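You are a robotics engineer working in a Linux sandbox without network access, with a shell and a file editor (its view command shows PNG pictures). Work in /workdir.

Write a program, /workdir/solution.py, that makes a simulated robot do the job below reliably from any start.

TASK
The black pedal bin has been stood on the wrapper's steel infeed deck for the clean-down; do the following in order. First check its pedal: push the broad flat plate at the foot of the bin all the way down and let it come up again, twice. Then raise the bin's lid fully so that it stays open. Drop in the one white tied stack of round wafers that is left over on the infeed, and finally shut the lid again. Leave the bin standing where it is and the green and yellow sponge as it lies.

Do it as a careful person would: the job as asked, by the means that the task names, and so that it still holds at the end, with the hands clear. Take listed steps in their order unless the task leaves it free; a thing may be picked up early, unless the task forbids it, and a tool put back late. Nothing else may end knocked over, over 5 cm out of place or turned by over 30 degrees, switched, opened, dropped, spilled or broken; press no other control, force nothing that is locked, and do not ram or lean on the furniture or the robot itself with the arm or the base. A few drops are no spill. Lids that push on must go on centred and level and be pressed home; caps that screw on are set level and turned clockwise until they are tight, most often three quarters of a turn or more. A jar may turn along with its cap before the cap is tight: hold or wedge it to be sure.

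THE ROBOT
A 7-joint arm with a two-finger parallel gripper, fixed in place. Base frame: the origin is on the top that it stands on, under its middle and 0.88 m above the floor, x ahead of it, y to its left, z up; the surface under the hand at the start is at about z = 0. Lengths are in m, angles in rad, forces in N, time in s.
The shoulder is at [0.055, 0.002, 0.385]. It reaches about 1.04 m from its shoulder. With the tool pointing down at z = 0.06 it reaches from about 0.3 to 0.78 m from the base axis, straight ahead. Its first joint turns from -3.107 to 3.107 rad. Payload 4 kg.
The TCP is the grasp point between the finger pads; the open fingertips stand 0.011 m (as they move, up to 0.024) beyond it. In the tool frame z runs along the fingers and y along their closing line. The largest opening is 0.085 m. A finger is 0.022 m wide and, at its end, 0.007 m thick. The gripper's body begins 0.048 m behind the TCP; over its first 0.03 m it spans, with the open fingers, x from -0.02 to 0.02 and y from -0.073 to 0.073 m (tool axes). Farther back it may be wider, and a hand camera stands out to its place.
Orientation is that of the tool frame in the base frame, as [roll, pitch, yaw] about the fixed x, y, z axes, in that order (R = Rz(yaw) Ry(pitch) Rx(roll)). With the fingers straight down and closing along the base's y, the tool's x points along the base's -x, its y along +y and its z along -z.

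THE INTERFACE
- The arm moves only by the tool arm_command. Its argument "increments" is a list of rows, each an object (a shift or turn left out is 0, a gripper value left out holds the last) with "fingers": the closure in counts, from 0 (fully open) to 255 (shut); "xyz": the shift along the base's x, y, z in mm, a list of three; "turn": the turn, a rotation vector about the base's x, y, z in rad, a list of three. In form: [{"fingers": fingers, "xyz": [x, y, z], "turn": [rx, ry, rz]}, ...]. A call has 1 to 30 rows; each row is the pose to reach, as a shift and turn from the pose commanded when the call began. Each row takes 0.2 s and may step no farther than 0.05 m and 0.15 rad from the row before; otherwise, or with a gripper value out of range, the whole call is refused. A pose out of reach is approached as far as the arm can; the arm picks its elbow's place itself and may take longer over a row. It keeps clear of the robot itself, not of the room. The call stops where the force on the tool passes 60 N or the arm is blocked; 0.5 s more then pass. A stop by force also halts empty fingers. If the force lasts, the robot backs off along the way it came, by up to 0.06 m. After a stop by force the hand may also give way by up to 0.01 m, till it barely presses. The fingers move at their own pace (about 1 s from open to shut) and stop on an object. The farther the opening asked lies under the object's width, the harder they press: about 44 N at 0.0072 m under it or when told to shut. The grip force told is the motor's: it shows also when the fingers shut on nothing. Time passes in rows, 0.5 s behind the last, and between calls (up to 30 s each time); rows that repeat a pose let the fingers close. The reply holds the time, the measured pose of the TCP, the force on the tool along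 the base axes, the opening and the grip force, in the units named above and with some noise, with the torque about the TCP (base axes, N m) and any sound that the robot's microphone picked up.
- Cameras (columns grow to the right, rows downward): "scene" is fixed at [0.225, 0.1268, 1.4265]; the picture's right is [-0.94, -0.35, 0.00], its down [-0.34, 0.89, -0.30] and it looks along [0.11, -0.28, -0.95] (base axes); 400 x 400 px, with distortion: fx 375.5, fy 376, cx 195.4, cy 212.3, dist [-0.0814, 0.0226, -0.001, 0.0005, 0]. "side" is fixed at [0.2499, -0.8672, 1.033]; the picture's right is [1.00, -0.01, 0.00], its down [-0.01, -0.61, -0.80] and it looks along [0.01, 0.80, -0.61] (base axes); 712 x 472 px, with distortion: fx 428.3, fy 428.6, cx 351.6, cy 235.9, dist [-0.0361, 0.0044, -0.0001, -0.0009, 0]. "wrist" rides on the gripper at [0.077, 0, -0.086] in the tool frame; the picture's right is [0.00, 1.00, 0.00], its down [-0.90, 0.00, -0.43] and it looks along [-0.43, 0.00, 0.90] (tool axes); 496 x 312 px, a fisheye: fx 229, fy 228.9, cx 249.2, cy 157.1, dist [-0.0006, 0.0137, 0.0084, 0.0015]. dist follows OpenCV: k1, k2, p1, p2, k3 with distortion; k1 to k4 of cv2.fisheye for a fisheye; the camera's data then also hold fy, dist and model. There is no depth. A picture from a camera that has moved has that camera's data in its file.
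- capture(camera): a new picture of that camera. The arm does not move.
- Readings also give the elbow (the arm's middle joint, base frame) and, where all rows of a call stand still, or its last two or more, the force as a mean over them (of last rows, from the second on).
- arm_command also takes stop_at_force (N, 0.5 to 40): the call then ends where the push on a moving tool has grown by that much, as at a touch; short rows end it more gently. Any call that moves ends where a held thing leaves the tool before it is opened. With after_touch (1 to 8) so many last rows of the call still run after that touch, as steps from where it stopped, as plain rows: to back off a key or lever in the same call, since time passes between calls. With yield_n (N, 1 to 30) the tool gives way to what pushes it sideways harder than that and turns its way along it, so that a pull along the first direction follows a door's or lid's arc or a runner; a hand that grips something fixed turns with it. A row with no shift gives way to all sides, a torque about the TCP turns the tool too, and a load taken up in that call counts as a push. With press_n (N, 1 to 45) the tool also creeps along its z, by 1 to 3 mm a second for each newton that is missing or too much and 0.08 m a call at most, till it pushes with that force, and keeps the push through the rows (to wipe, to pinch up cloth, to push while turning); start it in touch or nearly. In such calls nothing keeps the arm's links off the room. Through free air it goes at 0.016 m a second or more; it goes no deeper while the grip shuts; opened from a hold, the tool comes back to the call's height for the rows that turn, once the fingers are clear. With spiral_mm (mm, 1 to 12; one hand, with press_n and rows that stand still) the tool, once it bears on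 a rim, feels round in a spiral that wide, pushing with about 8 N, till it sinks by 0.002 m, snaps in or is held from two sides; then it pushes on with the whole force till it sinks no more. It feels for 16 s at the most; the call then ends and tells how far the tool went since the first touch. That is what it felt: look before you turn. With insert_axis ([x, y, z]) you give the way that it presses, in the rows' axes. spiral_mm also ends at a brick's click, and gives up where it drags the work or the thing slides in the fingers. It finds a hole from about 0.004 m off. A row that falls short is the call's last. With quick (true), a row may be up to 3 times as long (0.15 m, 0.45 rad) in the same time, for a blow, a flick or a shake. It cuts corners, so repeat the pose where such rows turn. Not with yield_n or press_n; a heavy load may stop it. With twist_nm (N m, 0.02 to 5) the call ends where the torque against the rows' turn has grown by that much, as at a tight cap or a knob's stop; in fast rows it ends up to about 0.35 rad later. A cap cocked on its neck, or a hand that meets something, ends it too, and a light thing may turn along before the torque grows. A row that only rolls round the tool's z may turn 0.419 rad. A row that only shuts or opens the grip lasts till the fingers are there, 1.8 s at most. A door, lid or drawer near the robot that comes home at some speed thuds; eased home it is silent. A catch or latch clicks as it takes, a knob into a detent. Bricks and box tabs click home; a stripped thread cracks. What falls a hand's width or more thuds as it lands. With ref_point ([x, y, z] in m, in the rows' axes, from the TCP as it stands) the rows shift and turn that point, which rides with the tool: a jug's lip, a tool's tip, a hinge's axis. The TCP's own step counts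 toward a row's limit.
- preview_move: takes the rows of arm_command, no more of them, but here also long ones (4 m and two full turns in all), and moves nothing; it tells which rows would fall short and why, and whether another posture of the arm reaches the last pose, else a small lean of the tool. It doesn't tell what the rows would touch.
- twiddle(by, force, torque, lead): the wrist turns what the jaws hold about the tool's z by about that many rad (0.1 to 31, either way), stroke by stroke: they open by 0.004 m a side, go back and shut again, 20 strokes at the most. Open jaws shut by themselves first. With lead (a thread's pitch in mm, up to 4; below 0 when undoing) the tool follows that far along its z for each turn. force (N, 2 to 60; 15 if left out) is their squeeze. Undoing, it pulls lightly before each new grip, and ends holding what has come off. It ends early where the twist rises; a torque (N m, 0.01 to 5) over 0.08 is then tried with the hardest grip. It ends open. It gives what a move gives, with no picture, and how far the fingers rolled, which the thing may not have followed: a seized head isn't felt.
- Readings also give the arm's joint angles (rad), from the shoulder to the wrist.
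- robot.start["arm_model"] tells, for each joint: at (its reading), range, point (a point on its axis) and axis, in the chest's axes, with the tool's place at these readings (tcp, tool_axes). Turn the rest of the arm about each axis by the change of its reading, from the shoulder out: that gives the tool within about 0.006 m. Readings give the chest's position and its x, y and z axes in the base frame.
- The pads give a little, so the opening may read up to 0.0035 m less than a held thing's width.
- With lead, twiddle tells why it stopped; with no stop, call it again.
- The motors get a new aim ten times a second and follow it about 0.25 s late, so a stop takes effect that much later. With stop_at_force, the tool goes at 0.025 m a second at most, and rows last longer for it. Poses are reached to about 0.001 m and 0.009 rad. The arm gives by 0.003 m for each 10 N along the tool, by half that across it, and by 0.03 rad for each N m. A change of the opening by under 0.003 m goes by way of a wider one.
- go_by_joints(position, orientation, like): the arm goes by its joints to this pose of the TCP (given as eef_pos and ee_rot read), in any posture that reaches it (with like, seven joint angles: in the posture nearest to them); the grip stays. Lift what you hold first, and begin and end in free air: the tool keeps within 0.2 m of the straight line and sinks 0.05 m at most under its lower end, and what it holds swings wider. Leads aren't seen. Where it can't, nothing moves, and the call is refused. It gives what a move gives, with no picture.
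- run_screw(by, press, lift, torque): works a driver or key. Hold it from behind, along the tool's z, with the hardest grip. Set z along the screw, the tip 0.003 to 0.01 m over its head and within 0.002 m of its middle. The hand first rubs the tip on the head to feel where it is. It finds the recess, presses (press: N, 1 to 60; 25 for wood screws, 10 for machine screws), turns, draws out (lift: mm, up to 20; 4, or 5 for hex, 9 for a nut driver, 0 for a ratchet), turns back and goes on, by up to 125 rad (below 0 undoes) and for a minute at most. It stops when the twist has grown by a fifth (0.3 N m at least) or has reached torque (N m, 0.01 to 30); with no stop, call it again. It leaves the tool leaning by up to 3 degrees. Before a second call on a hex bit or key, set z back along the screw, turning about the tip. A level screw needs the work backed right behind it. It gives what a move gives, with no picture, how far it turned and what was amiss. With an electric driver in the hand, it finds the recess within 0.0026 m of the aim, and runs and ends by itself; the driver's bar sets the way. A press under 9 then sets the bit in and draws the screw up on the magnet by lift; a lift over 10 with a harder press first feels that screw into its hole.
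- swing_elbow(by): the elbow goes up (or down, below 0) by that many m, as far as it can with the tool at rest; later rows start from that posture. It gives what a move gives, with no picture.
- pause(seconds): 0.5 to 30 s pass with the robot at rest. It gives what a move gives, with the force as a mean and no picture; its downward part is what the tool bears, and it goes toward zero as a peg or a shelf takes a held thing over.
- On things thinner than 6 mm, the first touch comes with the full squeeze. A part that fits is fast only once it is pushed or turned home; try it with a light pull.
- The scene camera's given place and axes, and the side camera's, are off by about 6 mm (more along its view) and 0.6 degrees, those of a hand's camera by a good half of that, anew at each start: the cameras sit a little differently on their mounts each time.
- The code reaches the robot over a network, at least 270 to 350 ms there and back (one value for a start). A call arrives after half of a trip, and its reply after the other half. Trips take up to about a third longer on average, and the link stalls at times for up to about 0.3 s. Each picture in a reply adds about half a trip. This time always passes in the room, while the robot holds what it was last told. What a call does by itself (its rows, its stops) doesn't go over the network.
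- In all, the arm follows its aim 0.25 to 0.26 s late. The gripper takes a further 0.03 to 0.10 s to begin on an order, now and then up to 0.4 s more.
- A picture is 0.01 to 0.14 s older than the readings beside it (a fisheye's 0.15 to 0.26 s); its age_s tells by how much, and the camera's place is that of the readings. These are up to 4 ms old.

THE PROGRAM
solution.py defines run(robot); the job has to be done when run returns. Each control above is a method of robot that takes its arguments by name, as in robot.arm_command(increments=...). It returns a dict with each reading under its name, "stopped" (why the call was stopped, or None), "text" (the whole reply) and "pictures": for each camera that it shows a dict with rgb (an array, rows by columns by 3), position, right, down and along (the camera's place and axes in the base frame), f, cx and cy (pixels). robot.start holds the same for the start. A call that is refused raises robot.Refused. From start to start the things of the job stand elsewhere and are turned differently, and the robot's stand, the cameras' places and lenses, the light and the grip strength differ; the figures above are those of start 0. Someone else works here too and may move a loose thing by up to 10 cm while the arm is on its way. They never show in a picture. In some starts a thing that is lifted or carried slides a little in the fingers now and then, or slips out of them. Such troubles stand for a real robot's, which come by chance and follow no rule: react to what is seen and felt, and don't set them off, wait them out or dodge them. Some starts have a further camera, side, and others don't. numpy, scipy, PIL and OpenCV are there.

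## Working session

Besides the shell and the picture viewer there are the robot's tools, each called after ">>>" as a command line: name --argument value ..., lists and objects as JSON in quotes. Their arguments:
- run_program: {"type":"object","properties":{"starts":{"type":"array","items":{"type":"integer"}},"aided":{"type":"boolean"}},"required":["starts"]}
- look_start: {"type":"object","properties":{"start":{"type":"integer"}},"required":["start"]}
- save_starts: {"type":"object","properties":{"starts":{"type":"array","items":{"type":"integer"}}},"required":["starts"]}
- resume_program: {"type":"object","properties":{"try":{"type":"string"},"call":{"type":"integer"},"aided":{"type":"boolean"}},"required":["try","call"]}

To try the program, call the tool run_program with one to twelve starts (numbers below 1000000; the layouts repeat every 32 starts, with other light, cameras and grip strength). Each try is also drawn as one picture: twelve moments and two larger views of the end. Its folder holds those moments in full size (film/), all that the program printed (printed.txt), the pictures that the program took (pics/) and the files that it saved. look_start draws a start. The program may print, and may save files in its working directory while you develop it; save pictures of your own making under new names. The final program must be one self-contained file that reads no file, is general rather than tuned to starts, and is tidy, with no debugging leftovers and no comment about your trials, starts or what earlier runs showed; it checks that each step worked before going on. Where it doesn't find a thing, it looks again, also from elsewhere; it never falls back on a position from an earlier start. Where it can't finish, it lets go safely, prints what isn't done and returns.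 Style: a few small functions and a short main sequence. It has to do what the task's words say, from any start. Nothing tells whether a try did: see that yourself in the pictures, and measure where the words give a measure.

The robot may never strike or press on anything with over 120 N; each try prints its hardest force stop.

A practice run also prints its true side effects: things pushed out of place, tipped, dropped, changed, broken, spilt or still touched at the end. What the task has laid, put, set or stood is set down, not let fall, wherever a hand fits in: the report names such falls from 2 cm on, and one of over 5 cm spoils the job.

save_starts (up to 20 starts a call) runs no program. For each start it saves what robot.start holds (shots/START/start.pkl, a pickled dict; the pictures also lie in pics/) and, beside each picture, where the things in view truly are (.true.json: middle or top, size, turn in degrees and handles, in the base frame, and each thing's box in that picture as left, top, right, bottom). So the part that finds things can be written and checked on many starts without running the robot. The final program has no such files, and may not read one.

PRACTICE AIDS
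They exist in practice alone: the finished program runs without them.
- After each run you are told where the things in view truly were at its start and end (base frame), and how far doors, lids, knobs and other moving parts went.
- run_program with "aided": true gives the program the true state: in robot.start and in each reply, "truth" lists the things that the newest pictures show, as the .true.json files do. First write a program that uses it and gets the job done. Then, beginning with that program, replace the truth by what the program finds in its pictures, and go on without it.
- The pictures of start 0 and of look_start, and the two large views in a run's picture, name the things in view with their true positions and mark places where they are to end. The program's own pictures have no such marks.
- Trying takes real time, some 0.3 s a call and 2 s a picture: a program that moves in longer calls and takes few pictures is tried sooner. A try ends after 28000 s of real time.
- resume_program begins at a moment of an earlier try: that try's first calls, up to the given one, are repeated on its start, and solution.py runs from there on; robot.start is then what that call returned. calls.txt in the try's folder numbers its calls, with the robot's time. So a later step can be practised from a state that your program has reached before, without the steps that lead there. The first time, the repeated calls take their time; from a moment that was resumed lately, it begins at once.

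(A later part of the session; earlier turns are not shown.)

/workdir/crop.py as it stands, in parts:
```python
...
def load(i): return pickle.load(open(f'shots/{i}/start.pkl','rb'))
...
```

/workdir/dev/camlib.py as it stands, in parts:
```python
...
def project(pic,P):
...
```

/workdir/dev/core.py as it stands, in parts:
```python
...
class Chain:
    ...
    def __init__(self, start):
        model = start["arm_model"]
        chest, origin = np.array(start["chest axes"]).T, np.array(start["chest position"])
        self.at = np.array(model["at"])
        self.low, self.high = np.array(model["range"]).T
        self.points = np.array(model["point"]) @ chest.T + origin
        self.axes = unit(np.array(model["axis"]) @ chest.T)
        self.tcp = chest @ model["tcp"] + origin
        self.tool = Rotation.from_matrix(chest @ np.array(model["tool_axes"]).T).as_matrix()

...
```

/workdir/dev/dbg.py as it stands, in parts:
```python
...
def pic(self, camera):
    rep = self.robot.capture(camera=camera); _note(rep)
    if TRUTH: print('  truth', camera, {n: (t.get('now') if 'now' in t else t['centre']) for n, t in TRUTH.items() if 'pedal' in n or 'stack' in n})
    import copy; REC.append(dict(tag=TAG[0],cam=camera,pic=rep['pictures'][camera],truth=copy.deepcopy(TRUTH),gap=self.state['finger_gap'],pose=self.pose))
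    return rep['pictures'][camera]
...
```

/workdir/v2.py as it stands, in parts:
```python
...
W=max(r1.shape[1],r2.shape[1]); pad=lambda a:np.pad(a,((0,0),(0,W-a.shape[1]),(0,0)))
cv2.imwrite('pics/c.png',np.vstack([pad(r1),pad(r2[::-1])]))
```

>>> run_program --starts '[0,1,2,5,6,7,8,9,10,11,12,14]' --aided true

```text
start 0: the program ran to its end; ended at 213 s after 92 calls; force stops 0; side effects: none; picture: runs/008_start0/film.png
truly, at the start (base frame, m): pedal middle [0.194, -0.302, 0.039], turned to -0.0 degrees (shut 0.0, open 6.0); pedal bin lid middle [0.327, -0.235, 0.363], turned to -0.0 degrees (shut 0.0, open 94.0); long tied wafer stack middle [0.689, 0.188, 0.037], turned -5.0 degrees; pedal bin middle [0.328, -0.235, 0.173], turned -63.0 degrees
truly, at the end (base frame, m): pedal middle [0.194, -0.302, 0.039], turned to -0.0 degrees (shut 0.0, open 6.0); pedal bin lid middle [0.327, -0.235, 0.363], turned to -0.0 degrees (shut 0.0, open 94.0); long tied wafer stack middle [0.31, -0.257, 0.062], turned -132.0 degrees; pedal bin middle [0.328, -0.235, 0.173], turned -63.0 degrees
truly, parts that move: pedal turns from 0 (shut) to 6 (open) degrees: -0 at the start, -0 to 6.4 on the way, -0 at the end; pedal bin lid turns from 0 (shut) to 94 (open) degrees: -0 at the start, -0 to 94 on the way, -0 at the end; sliding guide rail slides from 0 (shut) to 30 (open) mm: 0 at the start, 0 to 0 on the way, 0 at the end; chain pusher slides from -104 (shut) to 4 (open) mm: -0 at the start, -0 to -0 on the way, -0 at the end; chain carrier slides from -793 (shut) to 1320 (open) mm: 0 at the start, 0 to 0 on the way, 0 at the end; chain carrier slides from -1008 (shut) to 1104 (open) mm: 0 at the start, 0 to 0 on the way, 0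 at the end; chain carrier slides from -578 (shut) to 1534 (open) mm: 0 at the start, 0 to 0 on the way, 0 at the end; chain carrier slides from -1104 (shut) to 1008 (open) mm: 0 at the start, 0 to 0 on the way, 0 at the end

start 1: the program ran to its end; ended at 245 s after 113 calls; force stops 0; side effects: none; picture: runs/008_start1/film.png
truly, at the start (base frame, m): pedal middle [0.604, -0.003, 0.039], turned to -0.0 degrees (shut 0.0, open 6.0); pedal bin lid middle [0.605, 0.146, 0.363], turned to -0.0 degrees (shut 0.0, open 94.0); long tied wafer stack middle [0.342, 0.596, 0.037], turned -15.0 degrees; pedal bin middle [0.605, 0.147, 0.173], turned -1.0 degrees
truly, at the end (base frame, m): pedal middle [0.604, -0.003, 0.039], turned to -0.0 degrees (shut 0.0, open 6.0); pedal bin lid middle [0.605, 0.146, 0.363], turned to -0.0 degrees (shut 0.0, open 94.0); long tied wafer stack middle [0.595, 0.148, 0.062], turned -46.0 degrees; pedal bin middle [0.605, 0.147, 0.173], turned 0.0 degrees
truly, parts that move: pedal turns from 0 (shut) to 6 (open) degrees: -0 at the start, -0 to 6.4 on the way, -0 at the end; pedal bin lid turns from 0 (shut) to 94 (open) degrees: -0 at the start, -0 to 94 on the way, -0 at the end; sliding guide rail slides from 0 (shut) to 30 (open) mm: 0 at the start, 0 to 0 on the way, 0 at the end; chain pusher slides from -104 (shut) to 4 (open) mm: -0 at the start, -0 to -0 on the way, -0 at the end
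FAILED lift
 FAILED lift

start 2: the program ran to its end; ended at 209 s after 90 calls; force stops 0; side effects: none; picture: runs/008_start2/film.png
truly, at the start (base frame, m): pedal middle [0.41, 0.143, 0.039], turned to -0.0 degrees (shut 0.0, open 6.0); pedal bin lid middle [0.536, 0.064, 0.363], turned to -0.0 degrees (shut 0.0, open 94.0); long tied wafer stack middle [0.721, -0.503, 0.037], turned 16.0 degrees; pedal bin middle [0.537, 0.063, 0.173], turned -122.0 degrees
truly, at the end (base frame, m): pedal middle [0.41, 0.141, 0.039], turned to -0.0 degrees (shut 0.0, open 6.0); pedal bin lid middle [0.536, 0.063, 0.363], turned to -0.0 degrees (shut 0.0, open 94.0); long tied wafer stack middle [0.536, 0.045, 0.062], turned 97.0 degrees; pedal bin middle [0.537, 0.062, 0.173], turned -122.0 degrees
truly, parts that move: pedal turns from 0 (shut) to 6 (open) degrees: -0 at the start, -0 to 6.4 on the way, -0 at the end; pedal bin lid turns from 0 (shut) to 94 (open) degrees: -0 at the start, -0 to 94 on the way, -0 at the end; chain pusher slides from -104 (shut) to 4 (open) mm: -0 at the start, -0 to -0 on the way, -0 at the end; sliding guide rail slides from 0 (shut) to 30 (open) mm: 0 at the start, 0 to 0 on the way, 0 at the end

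start 5: the program ran to its end; ended at 152 s after 66 calls; force stops 0; side effects: stack is still touched; picture: runs/008_start5/film.png
truly, at the start (base frame, m): pedal middle [0.277, 0.423, 0.039], turned to -0.0 degrees (shut 0.0, open 6.0); pedal bin lid middle [0.424, 0.45, 0.363], turned to -0.0 degrees (shut 0.0, open 94.0); long tied wafer stack middle [0.799, 0.168, 0.037], turned 107.0 degrees; pedal bin middle [0.425, 0.45, 0.173], turned -80.0 degrees
truly, at the end (base frame, m): pedal middle [0.279, 0.42, 0.039], turned to -0.0 degrees (shut 0.0, open 6.0); pedal bin lid middle [0.571, 0.478, 0.474], turned to 94.0 degrees (shut 0.0, open 94.0); long tied wafer stack middle [0.614, 0.407, 0.918], turned 148.0 degrees; pedal bin middle [0.426, 0.449, 0.173], turned -79.0 degrees
truly, parts that move: pedal turns from 0 (shut) to 6 (open) degrees: -0 at the start, -0 to 6.4 on the way, -0 at the end; pedal bin lid turns from 0 (shut) to 94 (open) degrees: -0 at the start, -0 to 94 on the way, 94 at the end; sliding guide rail slides from 0 (shut) to 30 (open) mm: 0 at the start, 0 to 0 on the way, 0 at the end; chain pusher slides from -104 (shut) to 4 (open) mm: -0 at the start, -0 to -0 on the way, -0 at the end
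FAILED Refused('it found no way there; nothing moved')

start 6: the program ran to its end; ended at 199 s after 89 calls; force stops 0; side effects: none; picture: runs/008_start6/film.png
truly, at the start (base frame, m): pedal middle [0.459, -0.125, 0.039], turned to -0.0 degrees (shut 0.0, open 6.0); pedal bin lid middle [0.55, -0.008, 0.363], turned to -0.0 degrees (shut 0.0, open 94.0); long tied wafer stack middle [0.441, 0.536, 0.037], turned -7.0 degrees; pedal bin middle [0.551, -0.007, 0.173], turned -38.0 degrees
truly, at the end (base frame, m): pedal middle [0.459, -0.125, 0.039], turned to -0.0 degrees (shut 0.0, open 6.0); pedal bin lid middle [0.55, -0.008, 0.363], turned to -0.0 degrees (shut 0.0, open 94.0); pedal bin middle [0.551, -0.007, 0.173], turned -38.0 degrees
truly, parts that move: pedal turns from 0 (shut) to 6 (open) degrees: -0 at the start, -0 to 6.4 on the way, -0 at the end; pedal bin lid turns from 0 (shut) to 94 (open) degrees: -0 at the start, -0 to 94 on the way, -0 at the end; sliding guide rail slides from 0 (shut) to 30 (open) mm: 0 at the start, 0 to 0 on the way, 0 at the end; crumb drawer slides from 0 (shut) to 380 (open) mm: 0 at the start, 0 to 0 on the way, 0 at the end; chain pusher slides from -104 (shut) to 4 (open) mm: -0 at the start, -0 to -0 on the way, -0 at the end

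start 7: the program ran to its end; ended at 191 s after 87 calls; force stops 0; side effects: none; picture: runs/008_start7/film.png
truly, at the start (base frame, m): pedal middle [0.754, -0.046, 0.039], turned to -0.0 degrees (shut 0.0, open 6.0); pedal bin lid middle [0.712, 0.097, 0.363], turned to -0.0 degrees (shut 0.0, open 94.0); long tied wafer stack middle [0.381, 0.584, 0.037], turned -121.0 degrees; pedal bin middle [0.712, 0.098, 0.173], turned 16.0 degrees
truly, at the end (base frame, m): pedal middle [0.755, -0.046, 0.039], turned to -0.0 degrees (shut 0.0, open 6.0); pedal bin lid middle [0.712, 0.097, 0.363], turned to -0.0 degrees (shut 0.0, open 94.0); pedal bin middle [0.712, 0.098, 0.173], turned 16.0 degrees
truly, parts that move: pedal turns from 0 (shut) to 6 (open) degrees: -0 at the start, -0 to 6.5 on the way, -0 at the end; pedal bin lid turns from 0 (shut) to 94 (open) degrees: -0 at the start, -0 to 94 on the way, -0 at the end; sliding guide rail slides from 0 (shut) to 30 (open) mm: 0 at the start, 0 to 0 on the way, 0 at the end; chain pusher slides from -104 (shut) to 4 (open) mm: -0 at the start, -0 to -0 on the way, -0 at the end

start 8: the program ran to its end; ended at 188 s after 85 calls; force stops 0; side effects: none; picture: runs/008_start8/film.png
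truly, at the start (base frame, m): pedal middle [0.657, -0.08, 0.039], turned to -0.0 degrees (shut 0.0, open 6.0); pedal bin lid middle [0.714, 0.058, 0.363], turned to -0.0 degrees (shut 0.0, open 94.0); long tied wafer stack middle [0.586, 0.519, 0.037], turned -31.0 degrees; pedal bin middle [0.714, 0.059, 0.173], turned -22.0 degrees
truly, at the end (base frame, m): pedal middle [0.657, -0.08, 0.039], turned to -0.0 degrees (shut 0.0, open 6.0); pedal bin lid middle [0.714, 0.058, 0.363], turned to -0.0 degrees (shut 0.0, open 94.0); long tied wafer stack middle [0.716, 0.055, 0.062], turned 35.0 degrees; pedal bin middle [0.714, 0.059, 0.173], turned -22.0 degrees
truly, parts that move: pedal turns from 0 (shut) to 6 (open) degrees: -0 at the start, -0 to 6.4 on the way, -0 at the end; pedal bin lid turns from 0 (shut) to 94 (open) degrees: -0 at the start, -0 to 94 on the way, -0 at the end; sliding guide rail slides from 0 (shut) to 30 (open) mm: 0 at the start, 0 to 0 on the way, 0 at the end; chain pusher slides from -104 (shut) to 4 (open) mm: -0 at the start, -0 to -0 on the way, -0 at the end; chain carrier slides from -578 (shut) to 1534 (open) mm: 0 at the start, 0 to 0 on the way, 0 at the end; chain carrier slides from -793 (shut) to 1320 (open) mm: 0 at the start, 0 to 0 on the way, 0 at the end; chain carrier slides from -1008 (shut) to 1104 (open) mm: 0 at the start, 0 to 0 on the way, 0 at the end; chain carrier slides from -363 (shut) to 1749 (open) mm: 0 at the start, 0 to 0 on the way, 0 at the end

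start 9: the program ran to its end; ended at 214 s after 91 calls; force stops 0; side effects: none; picture: runs/008_start9/film.png
truly, at the start (base frame, m): pedal middle [0.412, -0.136, 0.039], turned to -0.0 degrees (shut 0.0, open 6.0); pedal bin lid middle [0.452, -0.28, 0.363], turned to -0.0 degrees (shut 0.0, open 94.0); long tied wafer stack middle [0.18, -0.776, 0.037], turned 144.0 degrees; pedal bin middle [0.452, -0.281, 0.173], turned -164.0 degrees
truly, at the end (base frame, m): pedal middle [0.411, -0.136, 0.039], turned to -0.0 degrees (shut 0.0, open 6.0); pedal bin lid middle [0.452, -0.28, 0.363], turned to -0.0 degrees (shut 0.0, open 94.0); long tied wafer stack middle [0.444, -0.293, 0.062], turned -121.0 degrees; pedal bin middle [0.452, -0.281, 0.173], turned -164.0 degrees
truly, parts that move: pedal turns from 0 (shut) to 6 (open) degrees: -0 at the start, -0 to 6.4 on the way, -0 at the end; pedal bin lid turns from 0 (shut) to 94 (open) degrees: -0 at the start, -0 to 94 on the way, -0 at the end; sliding guide rail slides from 0 (shut) to 30 (open) mm: 0 at the start, 0 to 0 on the way, 0 at the end; chain pusher slides from -104 (shut) to 4 (open) mm: -0 at the start, -0 to -0 on the way, -0 at the end; chain carrier slides from -793 (shut) to 1320 (open) mm: 0 at the start, 0 to 0 on the way, 0 at the end; chain carrier slides from -675 (shut) to 1438 (open) mm: 0 at the start, 0 to 0 on the way, 0 at the end; chain carrier slides from -578 (shut) to 1534 (open) mm: 0 at the start, 0 to 0 on the way, 0 at the end; chain carrier slides from -1008 (shut) to 1104 (open) mm: 0 at the start, 0 to 0 on the way, 0 at the end

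start 10: the program ran to its end; ended at 234 s after 109 calls; force stops 0; side effects: none; picture: runs/008_start10/film.png
truly, at the start (base frame, m): pedal middle [0.656, -0.147, 0.039], turned to -0.0 degrees (shut 0.0, open 6.0); pedal bin lid middle [0.649, 0.002, 0.363], turned to -0.0 degrees (shut 0.0, open 94.0); long tied wafer stack middle [0.495, 0.576, 0.037], turned 151.0 degrees; pedal bin middle [0.649, 0.003, 0.173], turned 3.0 degrees
truly, at the end (base frame, m): pedal middle [0.656, -0.147, 0.039], turned to -0.0 degrees (shut 0.0, open 6.0); pedal bin lid middle [0.649, 0.002, 0.363], turned to -0.0 degrees (shut 0.0, open 94.0); long tied wafer stack middle [0.77, 0.609, 0.038], turned 165.0 degrees; pedal bin middle [0.649, 0.003, 0.173], turned 3.0 degrees
truly, parts that move: pedal turns from 0 (shut) to 6 (open) degrees: -0 at the start, -0 to 6.4 on the way, -0 at the end; pedal bin lid turns from 0 (shut) to 94 (open) degrees: -0 at the start, -0 to 94 on the way, -0 at the end; chain pusher slides from -104 (shut) to 4 (open) mm: -0 at the start, -0 to -0 on the way, -0 at the end; sliding guide rail slides from 0 (shut) to 30 (open) mm: 0 at the start, 0 to 0 on the way, 0 at the end
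FAILED the arm was stopped on its way: the held thing left the tool; the commanded pose is now the measured one
 FAILED lift
 FAILED the arm has no clear way to that place

start 11: the program ran to its end; ended at 211 s after 94 calls; force stops 0; side effects: none; picture: runs/008_start11/film.png
truly, at the start (base frame, m): pedal middle [0.445, -0.073, 0.039], turned to -0.0 degrees (shut 0.0, open 6.0); pedal bin lid middle [0.549, 0.033, 0.363], turned to -0.0 degrees (shut 0.0, open 94.0); long tied wafer stack middle [0.398, 0.596, 0.037], turned 147.0 degrees; pedal bin middle [0.55, 0.034, 0.173], turned -45.0 degrees
truly, at the end (base frame, m): pedal middle [0.445, -0.073, 0.039], turned to -0.0 degrees (shut 0.0, open 6.0); pedal bin lid middle [0.549, 0.033, 0.363], turned to -0.0 degrees (shut 0.0, open 94.0); long tied wafer stack middle [0.545, 0.044, 0.062], turned 94.0 degrees; pedal bin middle [0.55, 0.034, 0.173], turned -44.0 degrees
truly, parts that move: pedal turns from 0 (shut) to 6 (open) degrees: -0 at the start, -0 to 6.4 on the way, -0 at the end; pedal bin lid turns from 0 (shut) to 94 (open) degrees: -0 at the start, -0 to 94 on the way, -0 at the end; sliding guide rail slides from 0 (shut) to 30 (open) mm: 0 at the start, 0 to 0 on the way, 0 at the end; chain pusher slides from -104 (shut) to 4 (open) mm: -0 at the start, -0 to -0 on the way, -0 at the end; chain carrier slides from -363 (shut) to 1749 (open) mm: 0 at the start, 0 to 0 on the way, 0 at the end

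start 12: the program ran to its end; ended at 189 s after 85 calls; force stops 0; side effects: none; picture: runs/008_start12/film.png
truly, at the start (base frame, m): pedal middle [0.767, -0.088, 0.039], turned to -0.0 degrees (shut 0.0, open 6.0); pedal bin lid middle [0.721, 0.054, 0.363], turned to -0.0 degrees (shut 0.0, open 94.0); long tied wafer stack middle [0.458, 0.578, 0.037], turned -36.0 degrees; pedal bin middle [0.721, 0.055, 0.173], turned 18.0 degrees
truly, at the end (base frame, m): pedal middle [0.767, -0.088, 0.039], turned to -0.0 degrees (shut 0.0, open 6.0); pedal bin lid middle [0.721, 0.054, 0.363], turned to -0.0 degrees (shut 0.0, open 94.0); long tied wafer stack middle [0.721, 0.04, 0.062], turned -145.0 degrees; pedal bin middle [0.721, 0.055, 0.173], turned 18.0 degrees
truly, parts that move: pedal turns from 0 (shut) to 6 (open) degrees: -0 at the start, -0 to 6.4 on the way, -0 at the end; pedal bin lid turns from 0 (shut) to 94 (open) degrees: -0 at the start, -0 to 94 on the way, -0 at the end; sliding guide rail slides from 0 (shut) to 30 (open) mm: 0 at the start, 0 to 0 on the way, 0 at the end; chain pusher slides from -104 (shut) to 4 (open) mm: -0 at the start, -0 to -0 on the way, -0 at the end; chain carrier slides from -793 (shut) to 1320 (open) mm: 0 at the start, 0 to 0 on the way, 0 at the end; chain carrier slides from -890 (shut) to 1223 (open) mm: 0 at the start, 0 to 0 on the way, 0 at the end; chain carrier slides from -675 (shut) to 1438 (open) mm: 0 at the start, 0 to 0 on the way, 0 at the end; chain carrier slides from -1008 (shut) to 1104 (open) mm: 0 at the start, 0 to 0 on the way, 0 at the end

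start 14: the program ran to its end; ended at 209 s after 101 calls; force stops 0; side effects: none; picture: runs/008_start14/film.png
truly, at the start (base frame, m): pedal middle [0.549, -0.186, 0.039], turned to -0.0 degrees (shut 0.0, open 6.0); pedal bin lid middle [0.499, -0.326, 0.363], turned to -0.0 degrees (shut 0.0, open 94.0); long tied wafer stack middle [0.151, -0.812, 0.037], turned 45.0 degrees; pedal bin middle [0.499, -0.327, 0.173], turned 160.0 degrees
truly, at the end (base frame, m): pedal middle [0.549, -0.186, 0.039], turned to -0.0 degrees (shut 0.0, open 6.0); pedal bin lid middle [0.499, -0.326, 0.363], turned to -0.0 degrees (shut 0.0, open 94.0); long tied wafer stack middle [0.58, -0.934, 0.037], turned 135.0 degrees; pedal bin middle [0.499, -0.327, 0.173], turned 160.0 degrees
truly, parts that move: pedal turns from 0 (shut) to 6 (open) degrees: -0 at the start, -0 to 6.4 on the way, -0 at the end; pedal bin lid turns from 0 (shut) to 94 (open) degrees: -0 at the start, -0 to 94 on the way, -0 at the end; chain pusher slides from -104 (shut) to 4 (open) mm: -0 at the start, -0 to -0 on the way, -0 at the end; sliding guide rail slides from 0 (shut) to 30 (open) mm: 0 at the start, 0 to 0 on the way, 0 at the end; chain carrier slides from -793 (shut) to 1320 (open) mm: 0 at the start, 0 to 0 on the way, 0 at the end; chain carrier slides from -675 (shut) to 1438 (open) mm: 0 at the start, 0 to 0 on the way, 0 at the end; chain carrier slides from -1008 (shut) to 1104 (open) mm: 0 at the start, 0 to 0 on the way, 0 at the end; chain carrier slides from -578 (shut) to 1534 (open) mm: 0 at the start, 0 to 0 on the way, 0 at the end
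FAILED the arm was stopped on its way: the held thing left the tool; the commanded pose is now the measured one
 FAILED the arm has no clear way to that place
 FAILED the arm has no clear way to that place
```

```bash
cd /workdir; for s in 1 10 14; do echo "#### $s"; sed -n '/== stack3/,/== lid2/p' runs/008_start$s/log.txt | grep -v "choose\|truth side\|truth scene" | sed 's/q \[[^]]*\]//; s/.pedal.: -0.0, .pedal bin lid.: 94.0, //' | cut -c1-200; done; echo; tail -5 runs/008_start5/log.txt
```

```text
#### 1
== stack3
pause t 119.7 p [0.3424, 0.5955, 0.1274] F [0.0, 0.0, 0.8] gap 0.0854 0.0     
  truth wrist {'long tied wafer stack': [0.342, 0.596, 0.037], 'pedal bin': [0.605, 0.147, 0.173]}
arm_co t 124.8 p [0.3415, 0.5965, 0.0367] F [0.2, 0.4, 0.8] gap 0.0854 0.2     
arm_co t 126.8 p [0.3419, 0.5965, 0.0369] F [0.3, 0.6, -0.3] gap 0.0742 30.4     
arm_co t 129.1 p [0.342, 0.5974, 0.1212] F [0.3, 0.1, 1.9] gap 0.0 6.7   stopped in row 7: the held thing left the tool; the commanded pose is   
FAILED lift
== lost
pause t 133.0 p [0.3414, 0.5964, 0.1192] F [0.3, -0.1, 0.2] gap 0.0 16.8     
  truth wrist {'long tied wafer stack': [0.343, 0.598, 0.037], 'pedal bin': [0.605, 0.147, 0.173]}
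arm_co t 135.8 p [0.3413, 0.5964, 0.1191] F [0.1, -0.5, 0.2] gap 0.0851 0.1     
== stack1
== stack2
go_by_ t 139.8 p [0.3015, 0.5816, 0.2258] F [0.5, 0.1, -0.3] gap 0.0851 0.0  dq 0.02   
pause t 141.2 p [0.3016, 0.5816, 0.2254] F [-0.1, 0.2, -0.5] gap 0.0851 0.1     
  truth wrist {'long tied wafer stack': [0.343, 0.598, 0.037], 'pedal bin': [0.605, 0.147, 0.173]}
{'name': 'long tied wafer stack', 'centre': [0.343, 0.598, 0.037], 'size': [0.088, 0.074, 0.074], 'yaw': -16.0, 'tilt': 0, 'foot_top_z': [0.0, 0.074]}
go_by_ t 144.8 p [0.3434, 0.5978, 0.1272] F [-0.6, 0.3, -0.4] gap 0.0851 0.0  dq 0.01   
[ 0.          0.         57.29577951]
== stack3
pause t 146.2 p [0.3433, 0.5978, 0.1274] F [0.5, 0.5, -0.4] gap 0.0851 0.0     
  truth wrist {'long tied wafer stack': [0.343, 0.598, 0.037], 'pedal bin': [0.605, 0.147, 0.173]}
arm_co t 151.4 p [0.3424, 0.5977, 0.0369] F [0.1, -1.2, 0.6] gap 0.0851 0.1     
arm_co t 153.4 p [0.3423, 0.5979, 0.0374] F [0.0, -0.3, 0.5] gap 0.0742 30.2     
arm_co t 156.3 p [0.3428, 0.5971, 0.1345] F [1.0, -0.2, 1.5] gap 0.0 21.7   stopped in row 7: the held thing left the tool; the commanded pose is   
FAILED lift
== lost
pause t 160.2 p [0.3431, 0.5975, 0.1347] F [1.0, 1.9, 0.0] gap 0.0 23.2     
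  truth wrist {'long tied wafer stack': [0.344, 0.605, 0.038], 'pedal bin': [0.605, 0.147, 0.173]}
arm_co t 163.1 p [0.3431, 0.5975, 0.1346] F [-0.4, 0.3, -0.5] gap 0.0855 0.1     
== stack1
== stack2
go_by_ t 167.0 p [0.3022, 0.5886, 0.227] F [-0.5, 0.4, 0.7] gap 0.0855 0.2  dq 0.03   
pause t 168.4 p [0.3024, 0.5884, 0.2268] F [-0.5, 0.5, 0.3] gap 0.0855 0.1     
  truth wrist {'long tied wafer stack': [0.344, 0.605, 0.038], 'pedal bin': [0.605, 0.147, 0.173]}
{'name': 'long tied wafer stack', 'centre': [0.344, 0.605, 0.038], 'size': [0.088, 0.074, 0.074], 'yaw': -16.0, 'tilt': 12, 'foot_top_z': [-0.006, 0.082]}
go_by_ t 172.0 p [0.3445, 0.6049, 0.1276] F [0.0, 0.0, -0.4] gap 0.0855 0.0  dq 0.01   
[ 0.          0.         57.29577951]
== stack3
pause t 173.4 p [0.3445, 0.6049, 0.128] F [-0.7, 0.2, 0.3] gap 0.0855 0.1     
  truth wrist {'long tied wafer stack': [0.344, 0.605, 0.038], 'pedal bin': [0.605, 0.147, 0.173]}
arm_co t 178.4 p [0.3438, 0.6048, 0.0378] F [-0.3, -0.1, 0.0] gap 0.0855 0.0     
arm_co t 180.5 p [0.3438, 0.6047, 0.0382] F [-0.4, 0.6, 0.0] gap 0.0748 30.3     
arm_co t 182.8 p [0.3441, 0.6049, 0.138] F [-0.6, 0.0, -0.3] gap 0.0748 30.6     
go_by_ t 186.3 p [0.5076, 0.4256, 0.7539] F [1.5, 0.9, -0.6] gap 0.0748 30.3  dq 0.02   
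go_by_ t 189.7 p [0.7062, 0.0292, 0.7753] F [0.5, 0.4, -1.1] gap 0.0748 30.9  dq 0.04   
go_by_ t 192.8 p [0.5974, 0.1475, 0.4401] F [-0.4, 0.6, -1.6] gap 0.0748 30.5  dq 0.01   
arm_co t 195.7 p [0.5959, 0.1479, 0.3101] F [-0.8, 0.0, -0.8] gap 0.0748 30.4     
arm_co t 197.0 p [0.5961, 0.1479, 0.3106] F [-0.7, 0.1, -0.3] gap 0.0852 0.0    thud 
arm_co t 199.4 p [0.5963, 0.1475, 0.4397] F [-0.8, -0.3, 0.6] gap 0.0852 0.0     
== inside
pause t 200.8 p [0.5963, 0.1476, 0.4393] F [-0.5, -0.1, -0.1] gap 0.0852 0.1     
  truth wrist {'long tied wafer stack': [0.595, 0.148, 0.062], 'pedal bin': [0.605, 0.147, 0.173]}
== lid2
#### 10
== stack3
pause t 121.1 p [0.4885, 0.5632, 0.1261] F [0.0, -0.1, 0.1] gap 0.0852 0.1     
  truth wrist {'long tied wafer stack': [0.59, 0.554, 0.037], 'pedal bin': [0.649, 0.003, 0.173]}
{'name': 'long tied wafer stack', 'centre': [0.59, 0.554, 0.037], 'size': [0.088, 0.074, 0.074], 'yaw': 176.0, 'tilt': 75, 'foot_top_z': [-0.008, 0.083]}
go_by_ t 124.1 p [0.5741, 0.5409, 0.1243] F [-0.4, -0.4, 0.2] gap 0.0852 0.1  dq 0.05   
[ -9.         -10.          57.29577951]
== stack3
pause t 125.4 p [0.5742, 0.541, 0.1248] F [0.0, 0.4, 0.0] gap 0.0852 0.0     
  truth wrist {'long tied wafer stack': [0.59, 0.554, 0.037], 'pedal bin': [0.649, 0.003, 0.173]}
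arm_co t 129.8 p [0.5842, 0.5507, 0.0647] F [-1.2, 0.1, 0.7] gap 0.0852 0.1   stopped in row 9: the force on the tool changed by as much as was aske  
arm_co t 131.8 p [0.5856, 0.5506, 0.0683] F [-0.2, -1.0, 4.8] gap 0.0682 36.3     
arm_co t 133.7 p [0.5778, 0.545, 0.1302] F [0.5, -0.9, -1.5] gap 0.0682 36.5     
go_by_ t 135.7 p [0.7311, 0.5147, 0.2278] F [3.2, 0.7, -4.8] gap 0.0087 1.1  dq 0.46 the held thing left the tool; the commanded pose is now the measured o thud 
FAILED the arm was stopped on its way: the held thing left the tool; the commanded pose is now the measured one
== lost
pause t 140.1 p [0.7174, 0.4992, 0.1432] F [-0.5, 0.2, 0.2] gap 0.0001 26.8     
  truth wrist {'long tied wafer stack': [0.765, 0.567, 0.038], 'pedal bin': [0.649, 0.003, 0.173]}
arm_co t 143.4 p [0.7174, 0.4992, 0.143] F [0.3, 0.3, -0.1] gap 0.085 0.0     
== stack1
== stack2
go_by_ t 152.5 p [0.7216, 0.539, 0.2248] F [0.0, -0.4, 0.1] gap 0.085 0.0  dq 0.03   
pause t 153.8 p [0.7215, 0.5391, 0.2248] F [0.4, 0.0, 0.5] gap 0.085 0.0     
  truth wrist {'long tied wafer stack': [0.765, 0.567, 0.038], 'pedal bin': [0.649, 0.003, 0.173]}
{'name': 'long tied wafer stack', 'centre': [0.765, 0.567, 0.038], 'size': [0.088, 0.074, 0.074], 'yaw': -172.0, 'tilt': 104, 'foot_top_z': [-0.008, 0.083]}
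go_by_ t 159.4 p [0.7019, 0.5327, 0.1144] F [-0.6, -0.3, 0.5] gap 0.085 0.1  dq 0.08   
[-18.         -40.         -57.29577951]
== stack3
pause t 160.8 p [0.7019, 0.533, 0.115] F [0.6, 0.1, 0.8] gap 0.085 0.0     
  truth wrist {'long tied wafer stack': [0.765, 0.567, 0.038], 'pedal bin': [0.649, 0.003, 0.173]}
arm_co t 165.0 p [0.7389, 0.5516, 0.0741] F [-0.5, 1.0, 1.7] gap 0.085 0.0   stopped in row 7: the force on the tool changed by as much as was aske  
arm_co t 167.3 p [0.7452, 0.5546, 0.0955] F [-1.7, -3.7, 16.5] gap 0.0002 18.6     
arm_co t 168.7 p [0.721, 0.5371, 0.0484] F [-1.5, -1.4, -3.9] gap 0.0002 28.3   stopped in row 3: the held thing left the tool; the commanded pose is   
FAILED lift
== lost
pause t 172.6 p [0.7269, 0.5443, 0.0718] F [0.3, -0.2, 0.9] gap 0.0002 27.6     
  truth wrist {'long tied wafer stack': [0.77, 0.609, 0.038], 'pedal bin': [0.649, 0.003, 0.173]}
arm_co t 175.3 p [0.727, 0.5447, 0.073] F [0.7, 1.4, 2.8] gap 0.0851 0.0     
== stack1
== stack2
go_by_ t 178.7 p [0.6875, 0.5709, 0.2251] F [0.6, -0.4, 0.6] gap 0.0851 0.0  dq 0.02   
pause t 180.0 p [0.6877, 0.5705, 0.2248] F [0.5, -0.1, 0.7] gap 0.0851 0.0     
  truth wrist {'long tied wafer stack': [0.77, 0.609, 0.038], 'pedal bin': [0.649, 0.003, 0.173]}
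{'name': 'long tied wafer stack', 'centre': [0.77, 0.609, 0.038], 'size': [0.088, 0.074, 0.074], 'yaw': 165.0, 'tilt': 124, 'foot_top_z': [-0.014, 0.089]}
FAILED the arm has no clear way to that place
== lost
pause t 184.5 p [0.6877, 0.5705, 0.2248] F [-0.4, -0.2, 0.3] gap 0.0851 0.1     
  truth wrist {'long tied wafer stack': [0.77, 0.609, 0.038], 'pedal bin': [0.649, 0.003, 0.173]}
arm_co t 186.1 p [0.6877, 0.5705, 0.2248] F [0.1, 0.2, -0.4] gap 0.0851 0.1     
== lid2
#### 14
== stack3
pause t 119.3 p [0.1427, -0.7818, 0.1214] F [-0.4, 0.1, 0.8] gap 0.085 0.0     
  truth wrist {'long tied wafer stack': [0.151, -0.812, 0.037], 'pedal bin': [0.499, -0.327, 0.173]}
arm_co t 124.2 p [0.1514, -0.8122, 0.0363] F [-0.7, 1.0, 0.6] gap 0.085 0.1     
arm_co t 126.1 p [0.1512, -0.8121, 0.0364] F [-0.1, 0.7, 0.1] gap 0.0744 42.2     
arm_co t 128.5 p [0.1454, -0.7906, 0.1338] F [-0.1, -0.6, -0.9] gap 0.0744 42.1     
go_by_ t 131.9 p [0.2907, -0.7165, 0.8048] F [0.2, 0.0, -1.0] gap 0.0 33.0  dq 0.03 the held thing left the tool; the commanded pose is now the measured o thud 
FAILED the arm was stopped on its way: the held thing left the tool; the commanded pose is now the measured one
== lost
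pause t 135.7 p [0.2911, -0.7169, 0.8043] F [1.0, 0.1, 0.1] gap 0.0 32.6     
  truth wrist {'long tied wafer stack': [0.58, -0.934, 0.037], 'pedal bin': [0.499, -0.327, 0.173]}
arm_co t 138.3 p [0.2912, -0.7171, 0.8044] F [0.6, 0.4, 0.3] gap 0.0851 0.0     
== stack1
== stack2
go_by_ t 142.9 p [0.492, -0.825, 0.2261] F [-0.3, 0.0, -0.2] gap 0.0851 0.0  dq 0.04   
pause t 144.2 p [0.4918, -0.8251, 0.2266] F [1.2, -1.3, -0.2] gap 0.0851 0.1     
  truth wrist {'long tied wafer stack': [0.58, -0.934, 0.037], 'pedal bin': [0.499, -0.327, 0.173]}
{'name': 'long tied wafer stack', 'centre': [0.58, -0.934, 0.037], 'size': [0.088, 0.074, 0.074], 'yaw': 135.0, 'tilt': 137, 'foot_top_z': [-0.016, 0.089]}
FAILED the arm has no clear way to that place
== lost
pause t 148.6 p [0.4918, -0.825, 0.2265] F [0.7, -0.5, -0.8] gap 0.0851 0.1     
  truth wrist {'long tied wafer stack': [0.58, -0.934, 0.037], 'pedal bin': [0.499, -0.327, 0.173]}
arm_co t 150.1 p [0.4918, -0.825, 0.2265] F [0.1, 0.2, 0.2] gap 0.0851 0.0     
== stack1
== stack2
go_by_ t 152.7 p [0.4263, -0.8725, 0.2072] F [-0.7, -0.5, 1.3] gap 0.0851 0.1  dq 0.03   
go_by_ t 154.5 p [0.4275, -0.8817, 0.2418] F [-0.3, 0.5, -0.2] gap 0.0851 0.1  dq 0.07   
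go_by_ t 155.8 p [0.4923, -0.8243, 0.2264] F [0.3, 0.8, -0.6] gap 0.0851 0.0  dq 0.06   
pause t 157.1 p [0.4915, -0.8246, 0.2258] F [0.0, -0.2, -0.3] gap 0.0851 0.0     
  truth wrist {'long tied wafer stack': [0.58, -0.934, 0.037], 'pedal bin': [0.499, -0.327, 0.173]}
{'name': 'long tied wafer stack', 'centre': [0.58, -0.934, 0.037], 'size': [0.088, 0.074, 0.074], 'yaw': 135.0, 'tilt': 137, 'foot_top_z': [-0.016, 0.089]}
FAILED the arm has no clear way to that place
== lost
pause t 161.4 p [0.4915, -0.8246, 0.2259] F [-0.1, -0.6, 0.1] gap 0.0851 0.0     
  truth wrist {'long tied wafer stack': [0.58, -0.934, 0.037], 'pedal bin': [0.499, -0.327, 0.173]}
arm_co t 163.6 p [0.4914, -0.8248, 0.227] F [1.3, 0.9, -0.3] gap 0.0851 0.1     
== lid2

arm_co t 146.8 p [0.7903, 0.1663, 0.1352] F [0.0, 0.0, -1.9] gap 0.0749 32.2 q [0.35, 1.25, 0.52, 0.62, 2.6, -1.19, -1.32]    
  choose (0.39, 0.035, [0.91, 0.64, -0.0, 0.85, -0.0, 1.66, -0.62], [0.91, 0.68, -0.0, 1.19, 0.0, 1.27, -0.62])
go_by_ t 149.1 p [0.8087, 0.3441, 0.5094] F [0.2, 0.6, -0.9] gap 0.0749 32.0 q [0.35, 0.88, 0.27, 0.44, 2.48, -1.18, -1.23] dq 0.05   
go_by_ t 151.1 p [0.614, 0.4074, 0.9169] F [0.3, -1.6, -1.1] gap 0.0749 32.4 q [0.35, 0.51, 0.0, 0.27, 2.4, -1.17, -1.17] dq 0.08   
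FAILED Refused('it found no way there; nothing moved')
```

```bash
cd /workdir && ls runs/008_start10/pics | tr '\n' ' '; cat > rv.py <<'E'
import sys,pickle,cv2,numpy as np
# rv.py run scale cols idx...   (or list)
R=pickle.load(open(f'runs/{sys.argv[1]}/rec.pkl','rb'))
if len(sys.argv)==2: print([(i,r['tag'],r['cam']) for i,r in enumerate(R)]); sys.exit()
sc=float(sys.argv[2]); cols=int(sys.argv[3]); ims=[]
for i in map(int,sys.argv[4:]):
    im=R[i]['pic']['rgb'][...,::-1]; im=(255*(im/255.)**0.7).astype(np.uint8)
    im=cv2.resize(im,None,fx=sc,fy=sc,interpolation=cv2.INTER_CUBIC if sc>1 else cv2.INTER_AREA)
    cv2.putText(im,f"{i} {R[i]['tag']}",(5,15),0,0.5,(0,255,255),1); ims.append(im)
h=max(a.shape[0] for a in ims); w=max(a.shape[1] for a in ims)
out=np.zeros((h*((len(ims)+cols-1)//cols),w*cols,3),np.uint8)
for j,a in enumerate(ims): out[j//cols*h:j//cols*h+a.shape[0],j%cols*w:j%cols*w+a.shape[1]]=a
cv2.imwrite('pics/c.png',out)
E
python rv.py 008_start10
```

```text
000_scene.json 000_scene.png 000_side.json 000_side.png 000_wrist.json 000_wrist.png 005_wrist.json 005_wrist.png 009_wrist.json 009_wrist.png 017_wrist.json 017_wrist.png 018_scene.json 018_scene.png 026_scene.json 026_scene.png 038_wrist.json 038_wrist.png 050_scene.json 050_scene.png 059_wrist.json 059_wrist.png 060_scene.json 060_scene.png 061_scene.json 061_scene.png 062_side.json 062_side.png 068_wrist.json 068_wrist.png 072_wrist.json 072_wrist.png 075_wrist.json 075_wrist.png 083_wrist.json 083_wrist.png 085_scene.json 085_scene.png 086_side.json 086_side.png 090_wrist.json 090_wrist.png 094_wrist.json 094_wrist.png 100_wrist.json 100_wrist.png 102_scene.json 102_scene.png 103_side.json 103_side.png 106_wrist.json 106_wrist.png 108_wrist.json 108_wrist.png 115_wrist.json 115_wrist.png 134_wrist.json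 134_wrist.png 135_scene.json 135_scene.png [(0, 'bin1', 'wrist'), (1, 'bin2', 'wrist'), (2, 'pedal', 'wrist'), (3, 'pedal', 'scene'), (4, 'pedal', 'scene'), (5, 'bin3', 'wrist'), (6, 'raise', 'scene'), (7, 'lid1', 'wrist'), (8, 'lid1', 'scene'), (9, 'stack1', 'scene'), (10, 'stack1', 'side'), (11, 'stack2', 'wrist'), (12, 'stack3', 'wrist'), (13, 'stack3', 'wrist'), (14, 'lost', 'wrist'), (15, 'stack1', 'scene'), (16, 'stack1', 'side'), (17, 'stack2', 'wrist'), (18, 'stack3', 'wrist'), (19, 'lost', 'wrist'), (20, 'stack1', 'scene'), (21, 'stack1', 'side'), (22, 'stack2', 'wrist'), (23, 'lost', 'wrist'), (24, 'lid2', 'wrist'), (25, 'bin4', 'wrist'), (26, 'bin4', 'scene')]
```

```bash
cd /workdir && python rv.py 008_start10 1.15 3 11 12 13 14 17 18 19 22 21
```

```text
(no output)
```

View /workdir/pics/c.png

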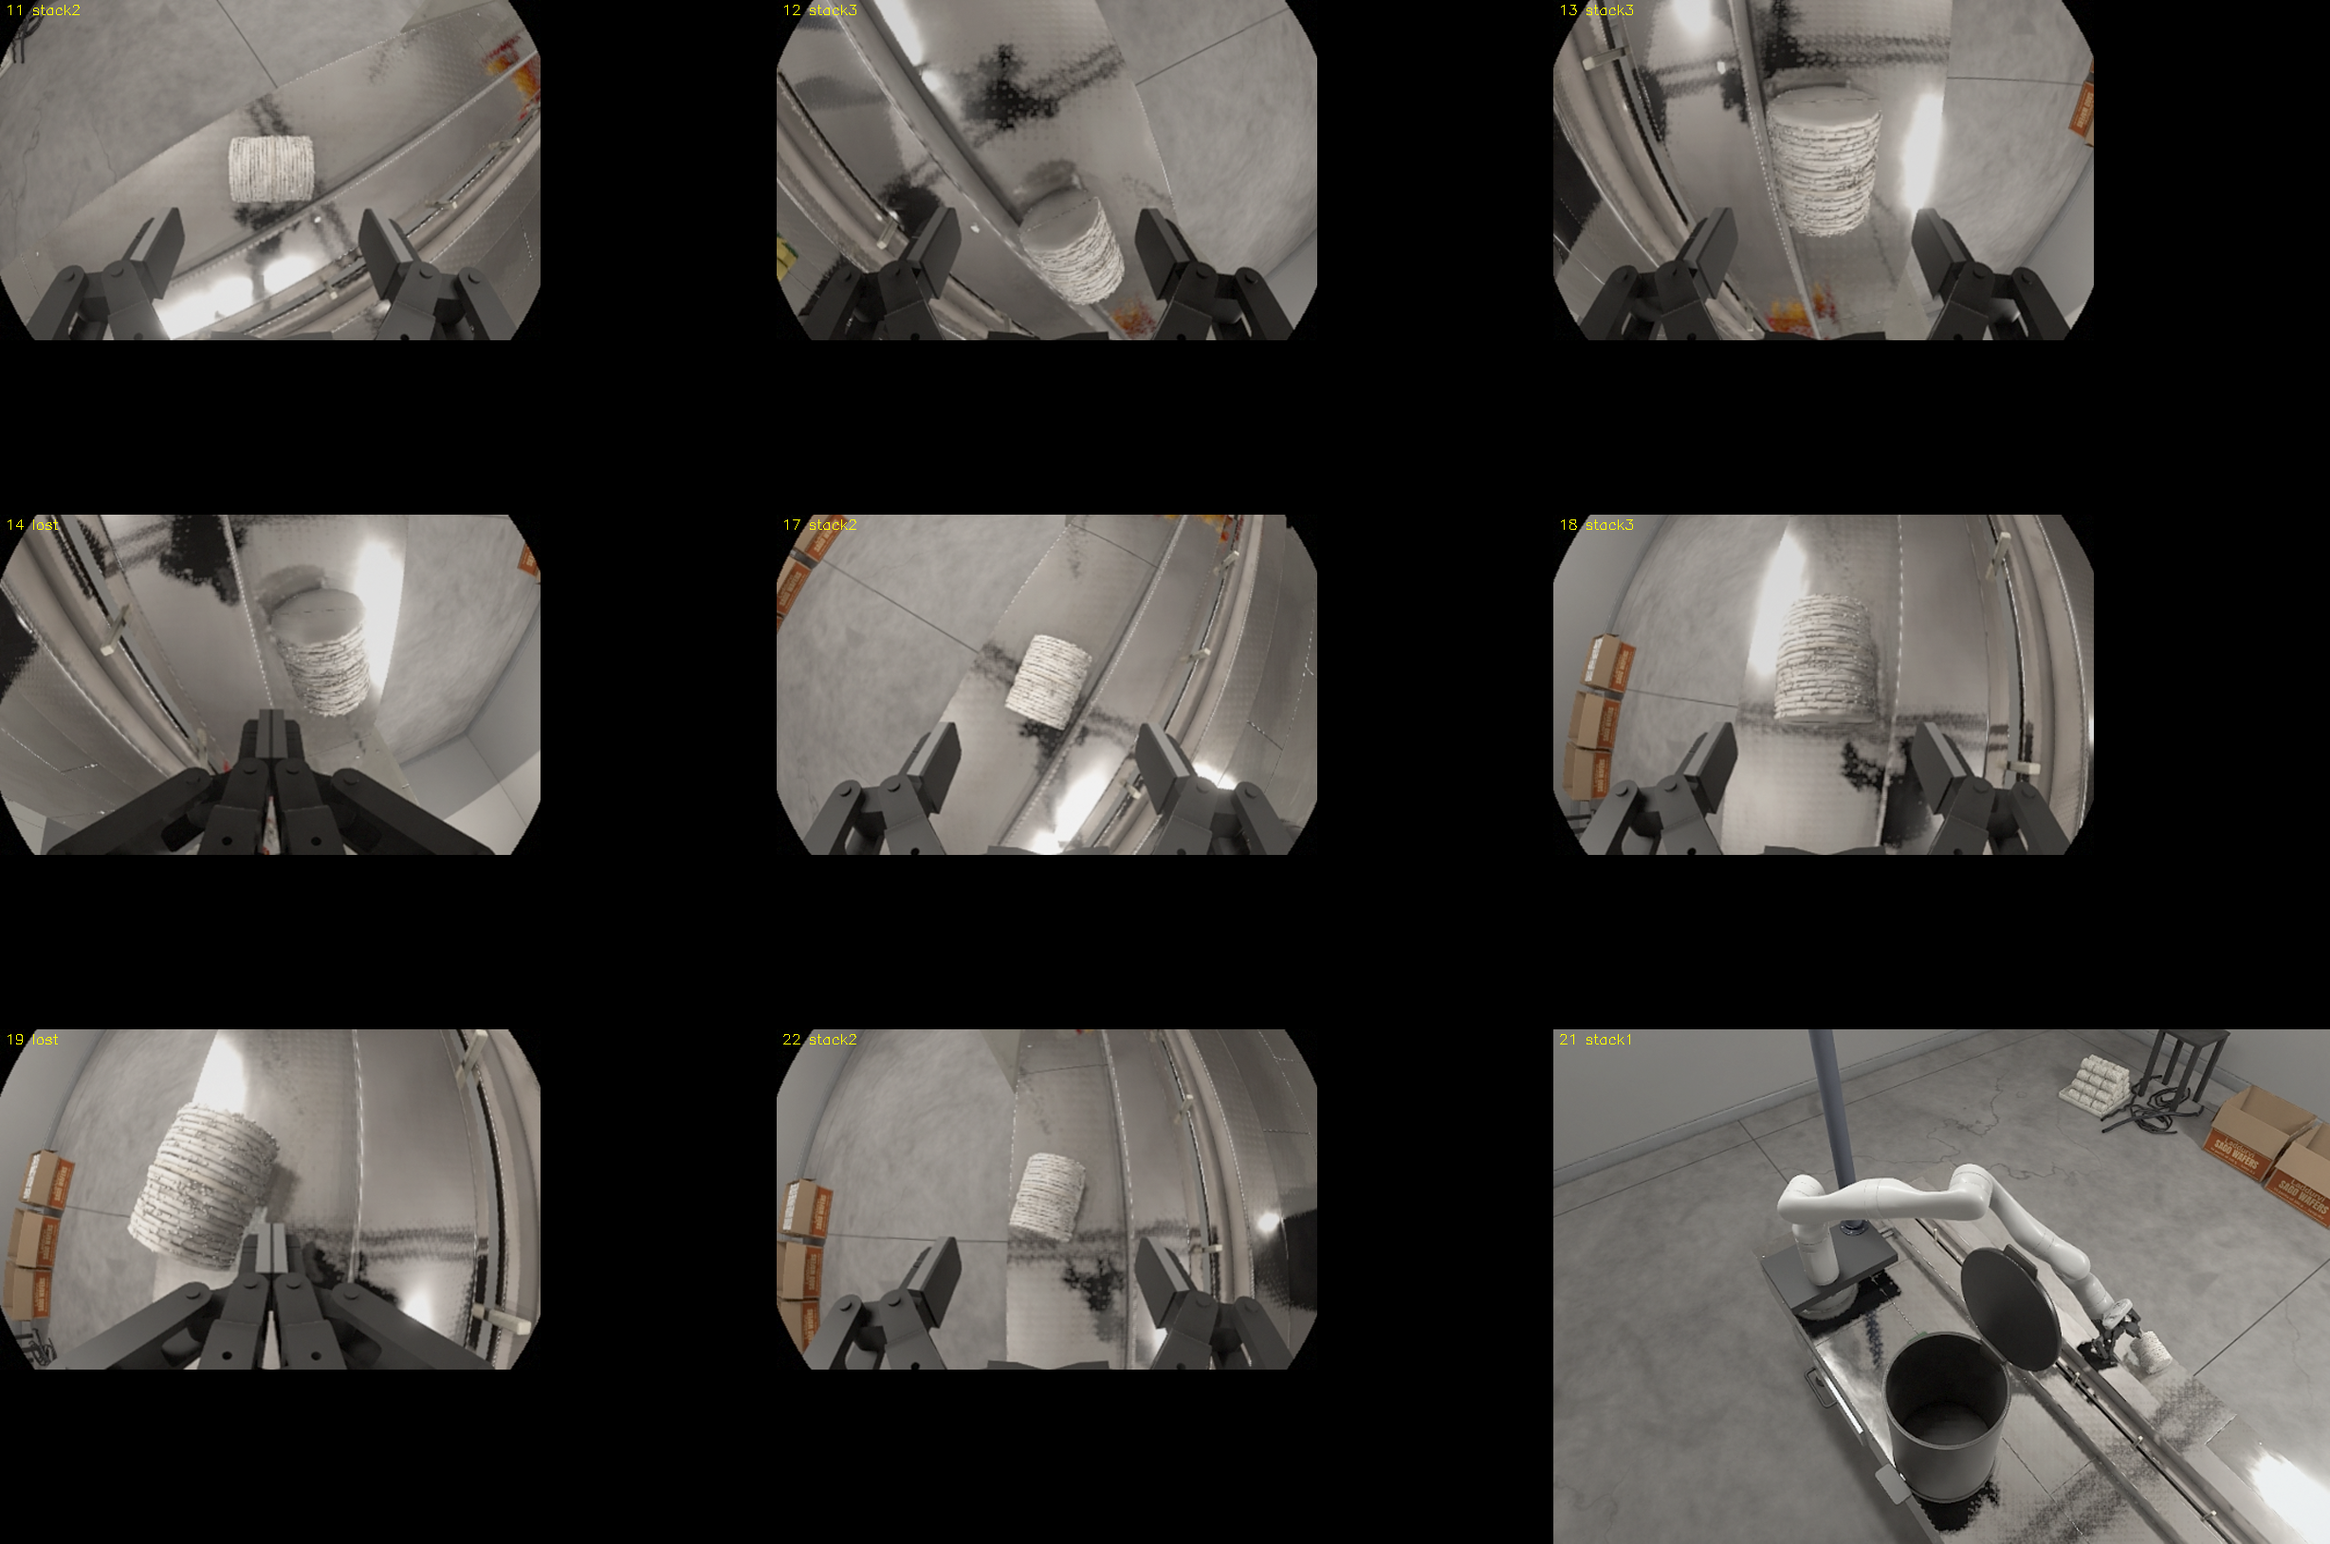

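```bash
cd /workdir && cat > rect.py <<'E'
import sys,pickle,cv2,numpy as np
sys.path.insert(0,'dev'); from camlib import *
R=pickle.load(open('runs/008_start10/rec.pkl','rb'))
def rect(pic,z,x0,x1,y0,y1,res=0.001):
    X,Y=np.meshgrid(np.arange(x0,x1,res),np.arange(y1,y0,-res))
    uv=project(pic,np.dstack([X,Y,np.full_like(X,z)])).astype(np.float32)
    im=cv2.remap(pic['rgb'][...,::-1],uv[...,0],uv[...,1],cv2.INTER_CUBIC)
    for y in np.arange(y0,y1,0.05): cv2.putText(im,'%.2f'%y,(0,int((y1-y)/res)),0,0.35,(0,255,255),1); cv2.line(im,(0,int((y1-y)/res)),(40,int((y1-y)/res)),(0,255,255))
    return im
rows=[np.hstack([rect(R[i]['pic'],z,0.45,0.95,0.1,0.7) for i in (7,17,22)]) for z in (0.0,0.046)]
cv2.imwrite('pics/c.png',np.vstack(rows))
print([R[i]['pic']['position'] for i in (7,17,22)])
E
python rect.py
```

```text
[array([ 0.5548, -0.1498,  0.6211]), array([0.7403, 0.5496, 0.3388]), array([0.691 , 0.548 , 0.3385])]
```

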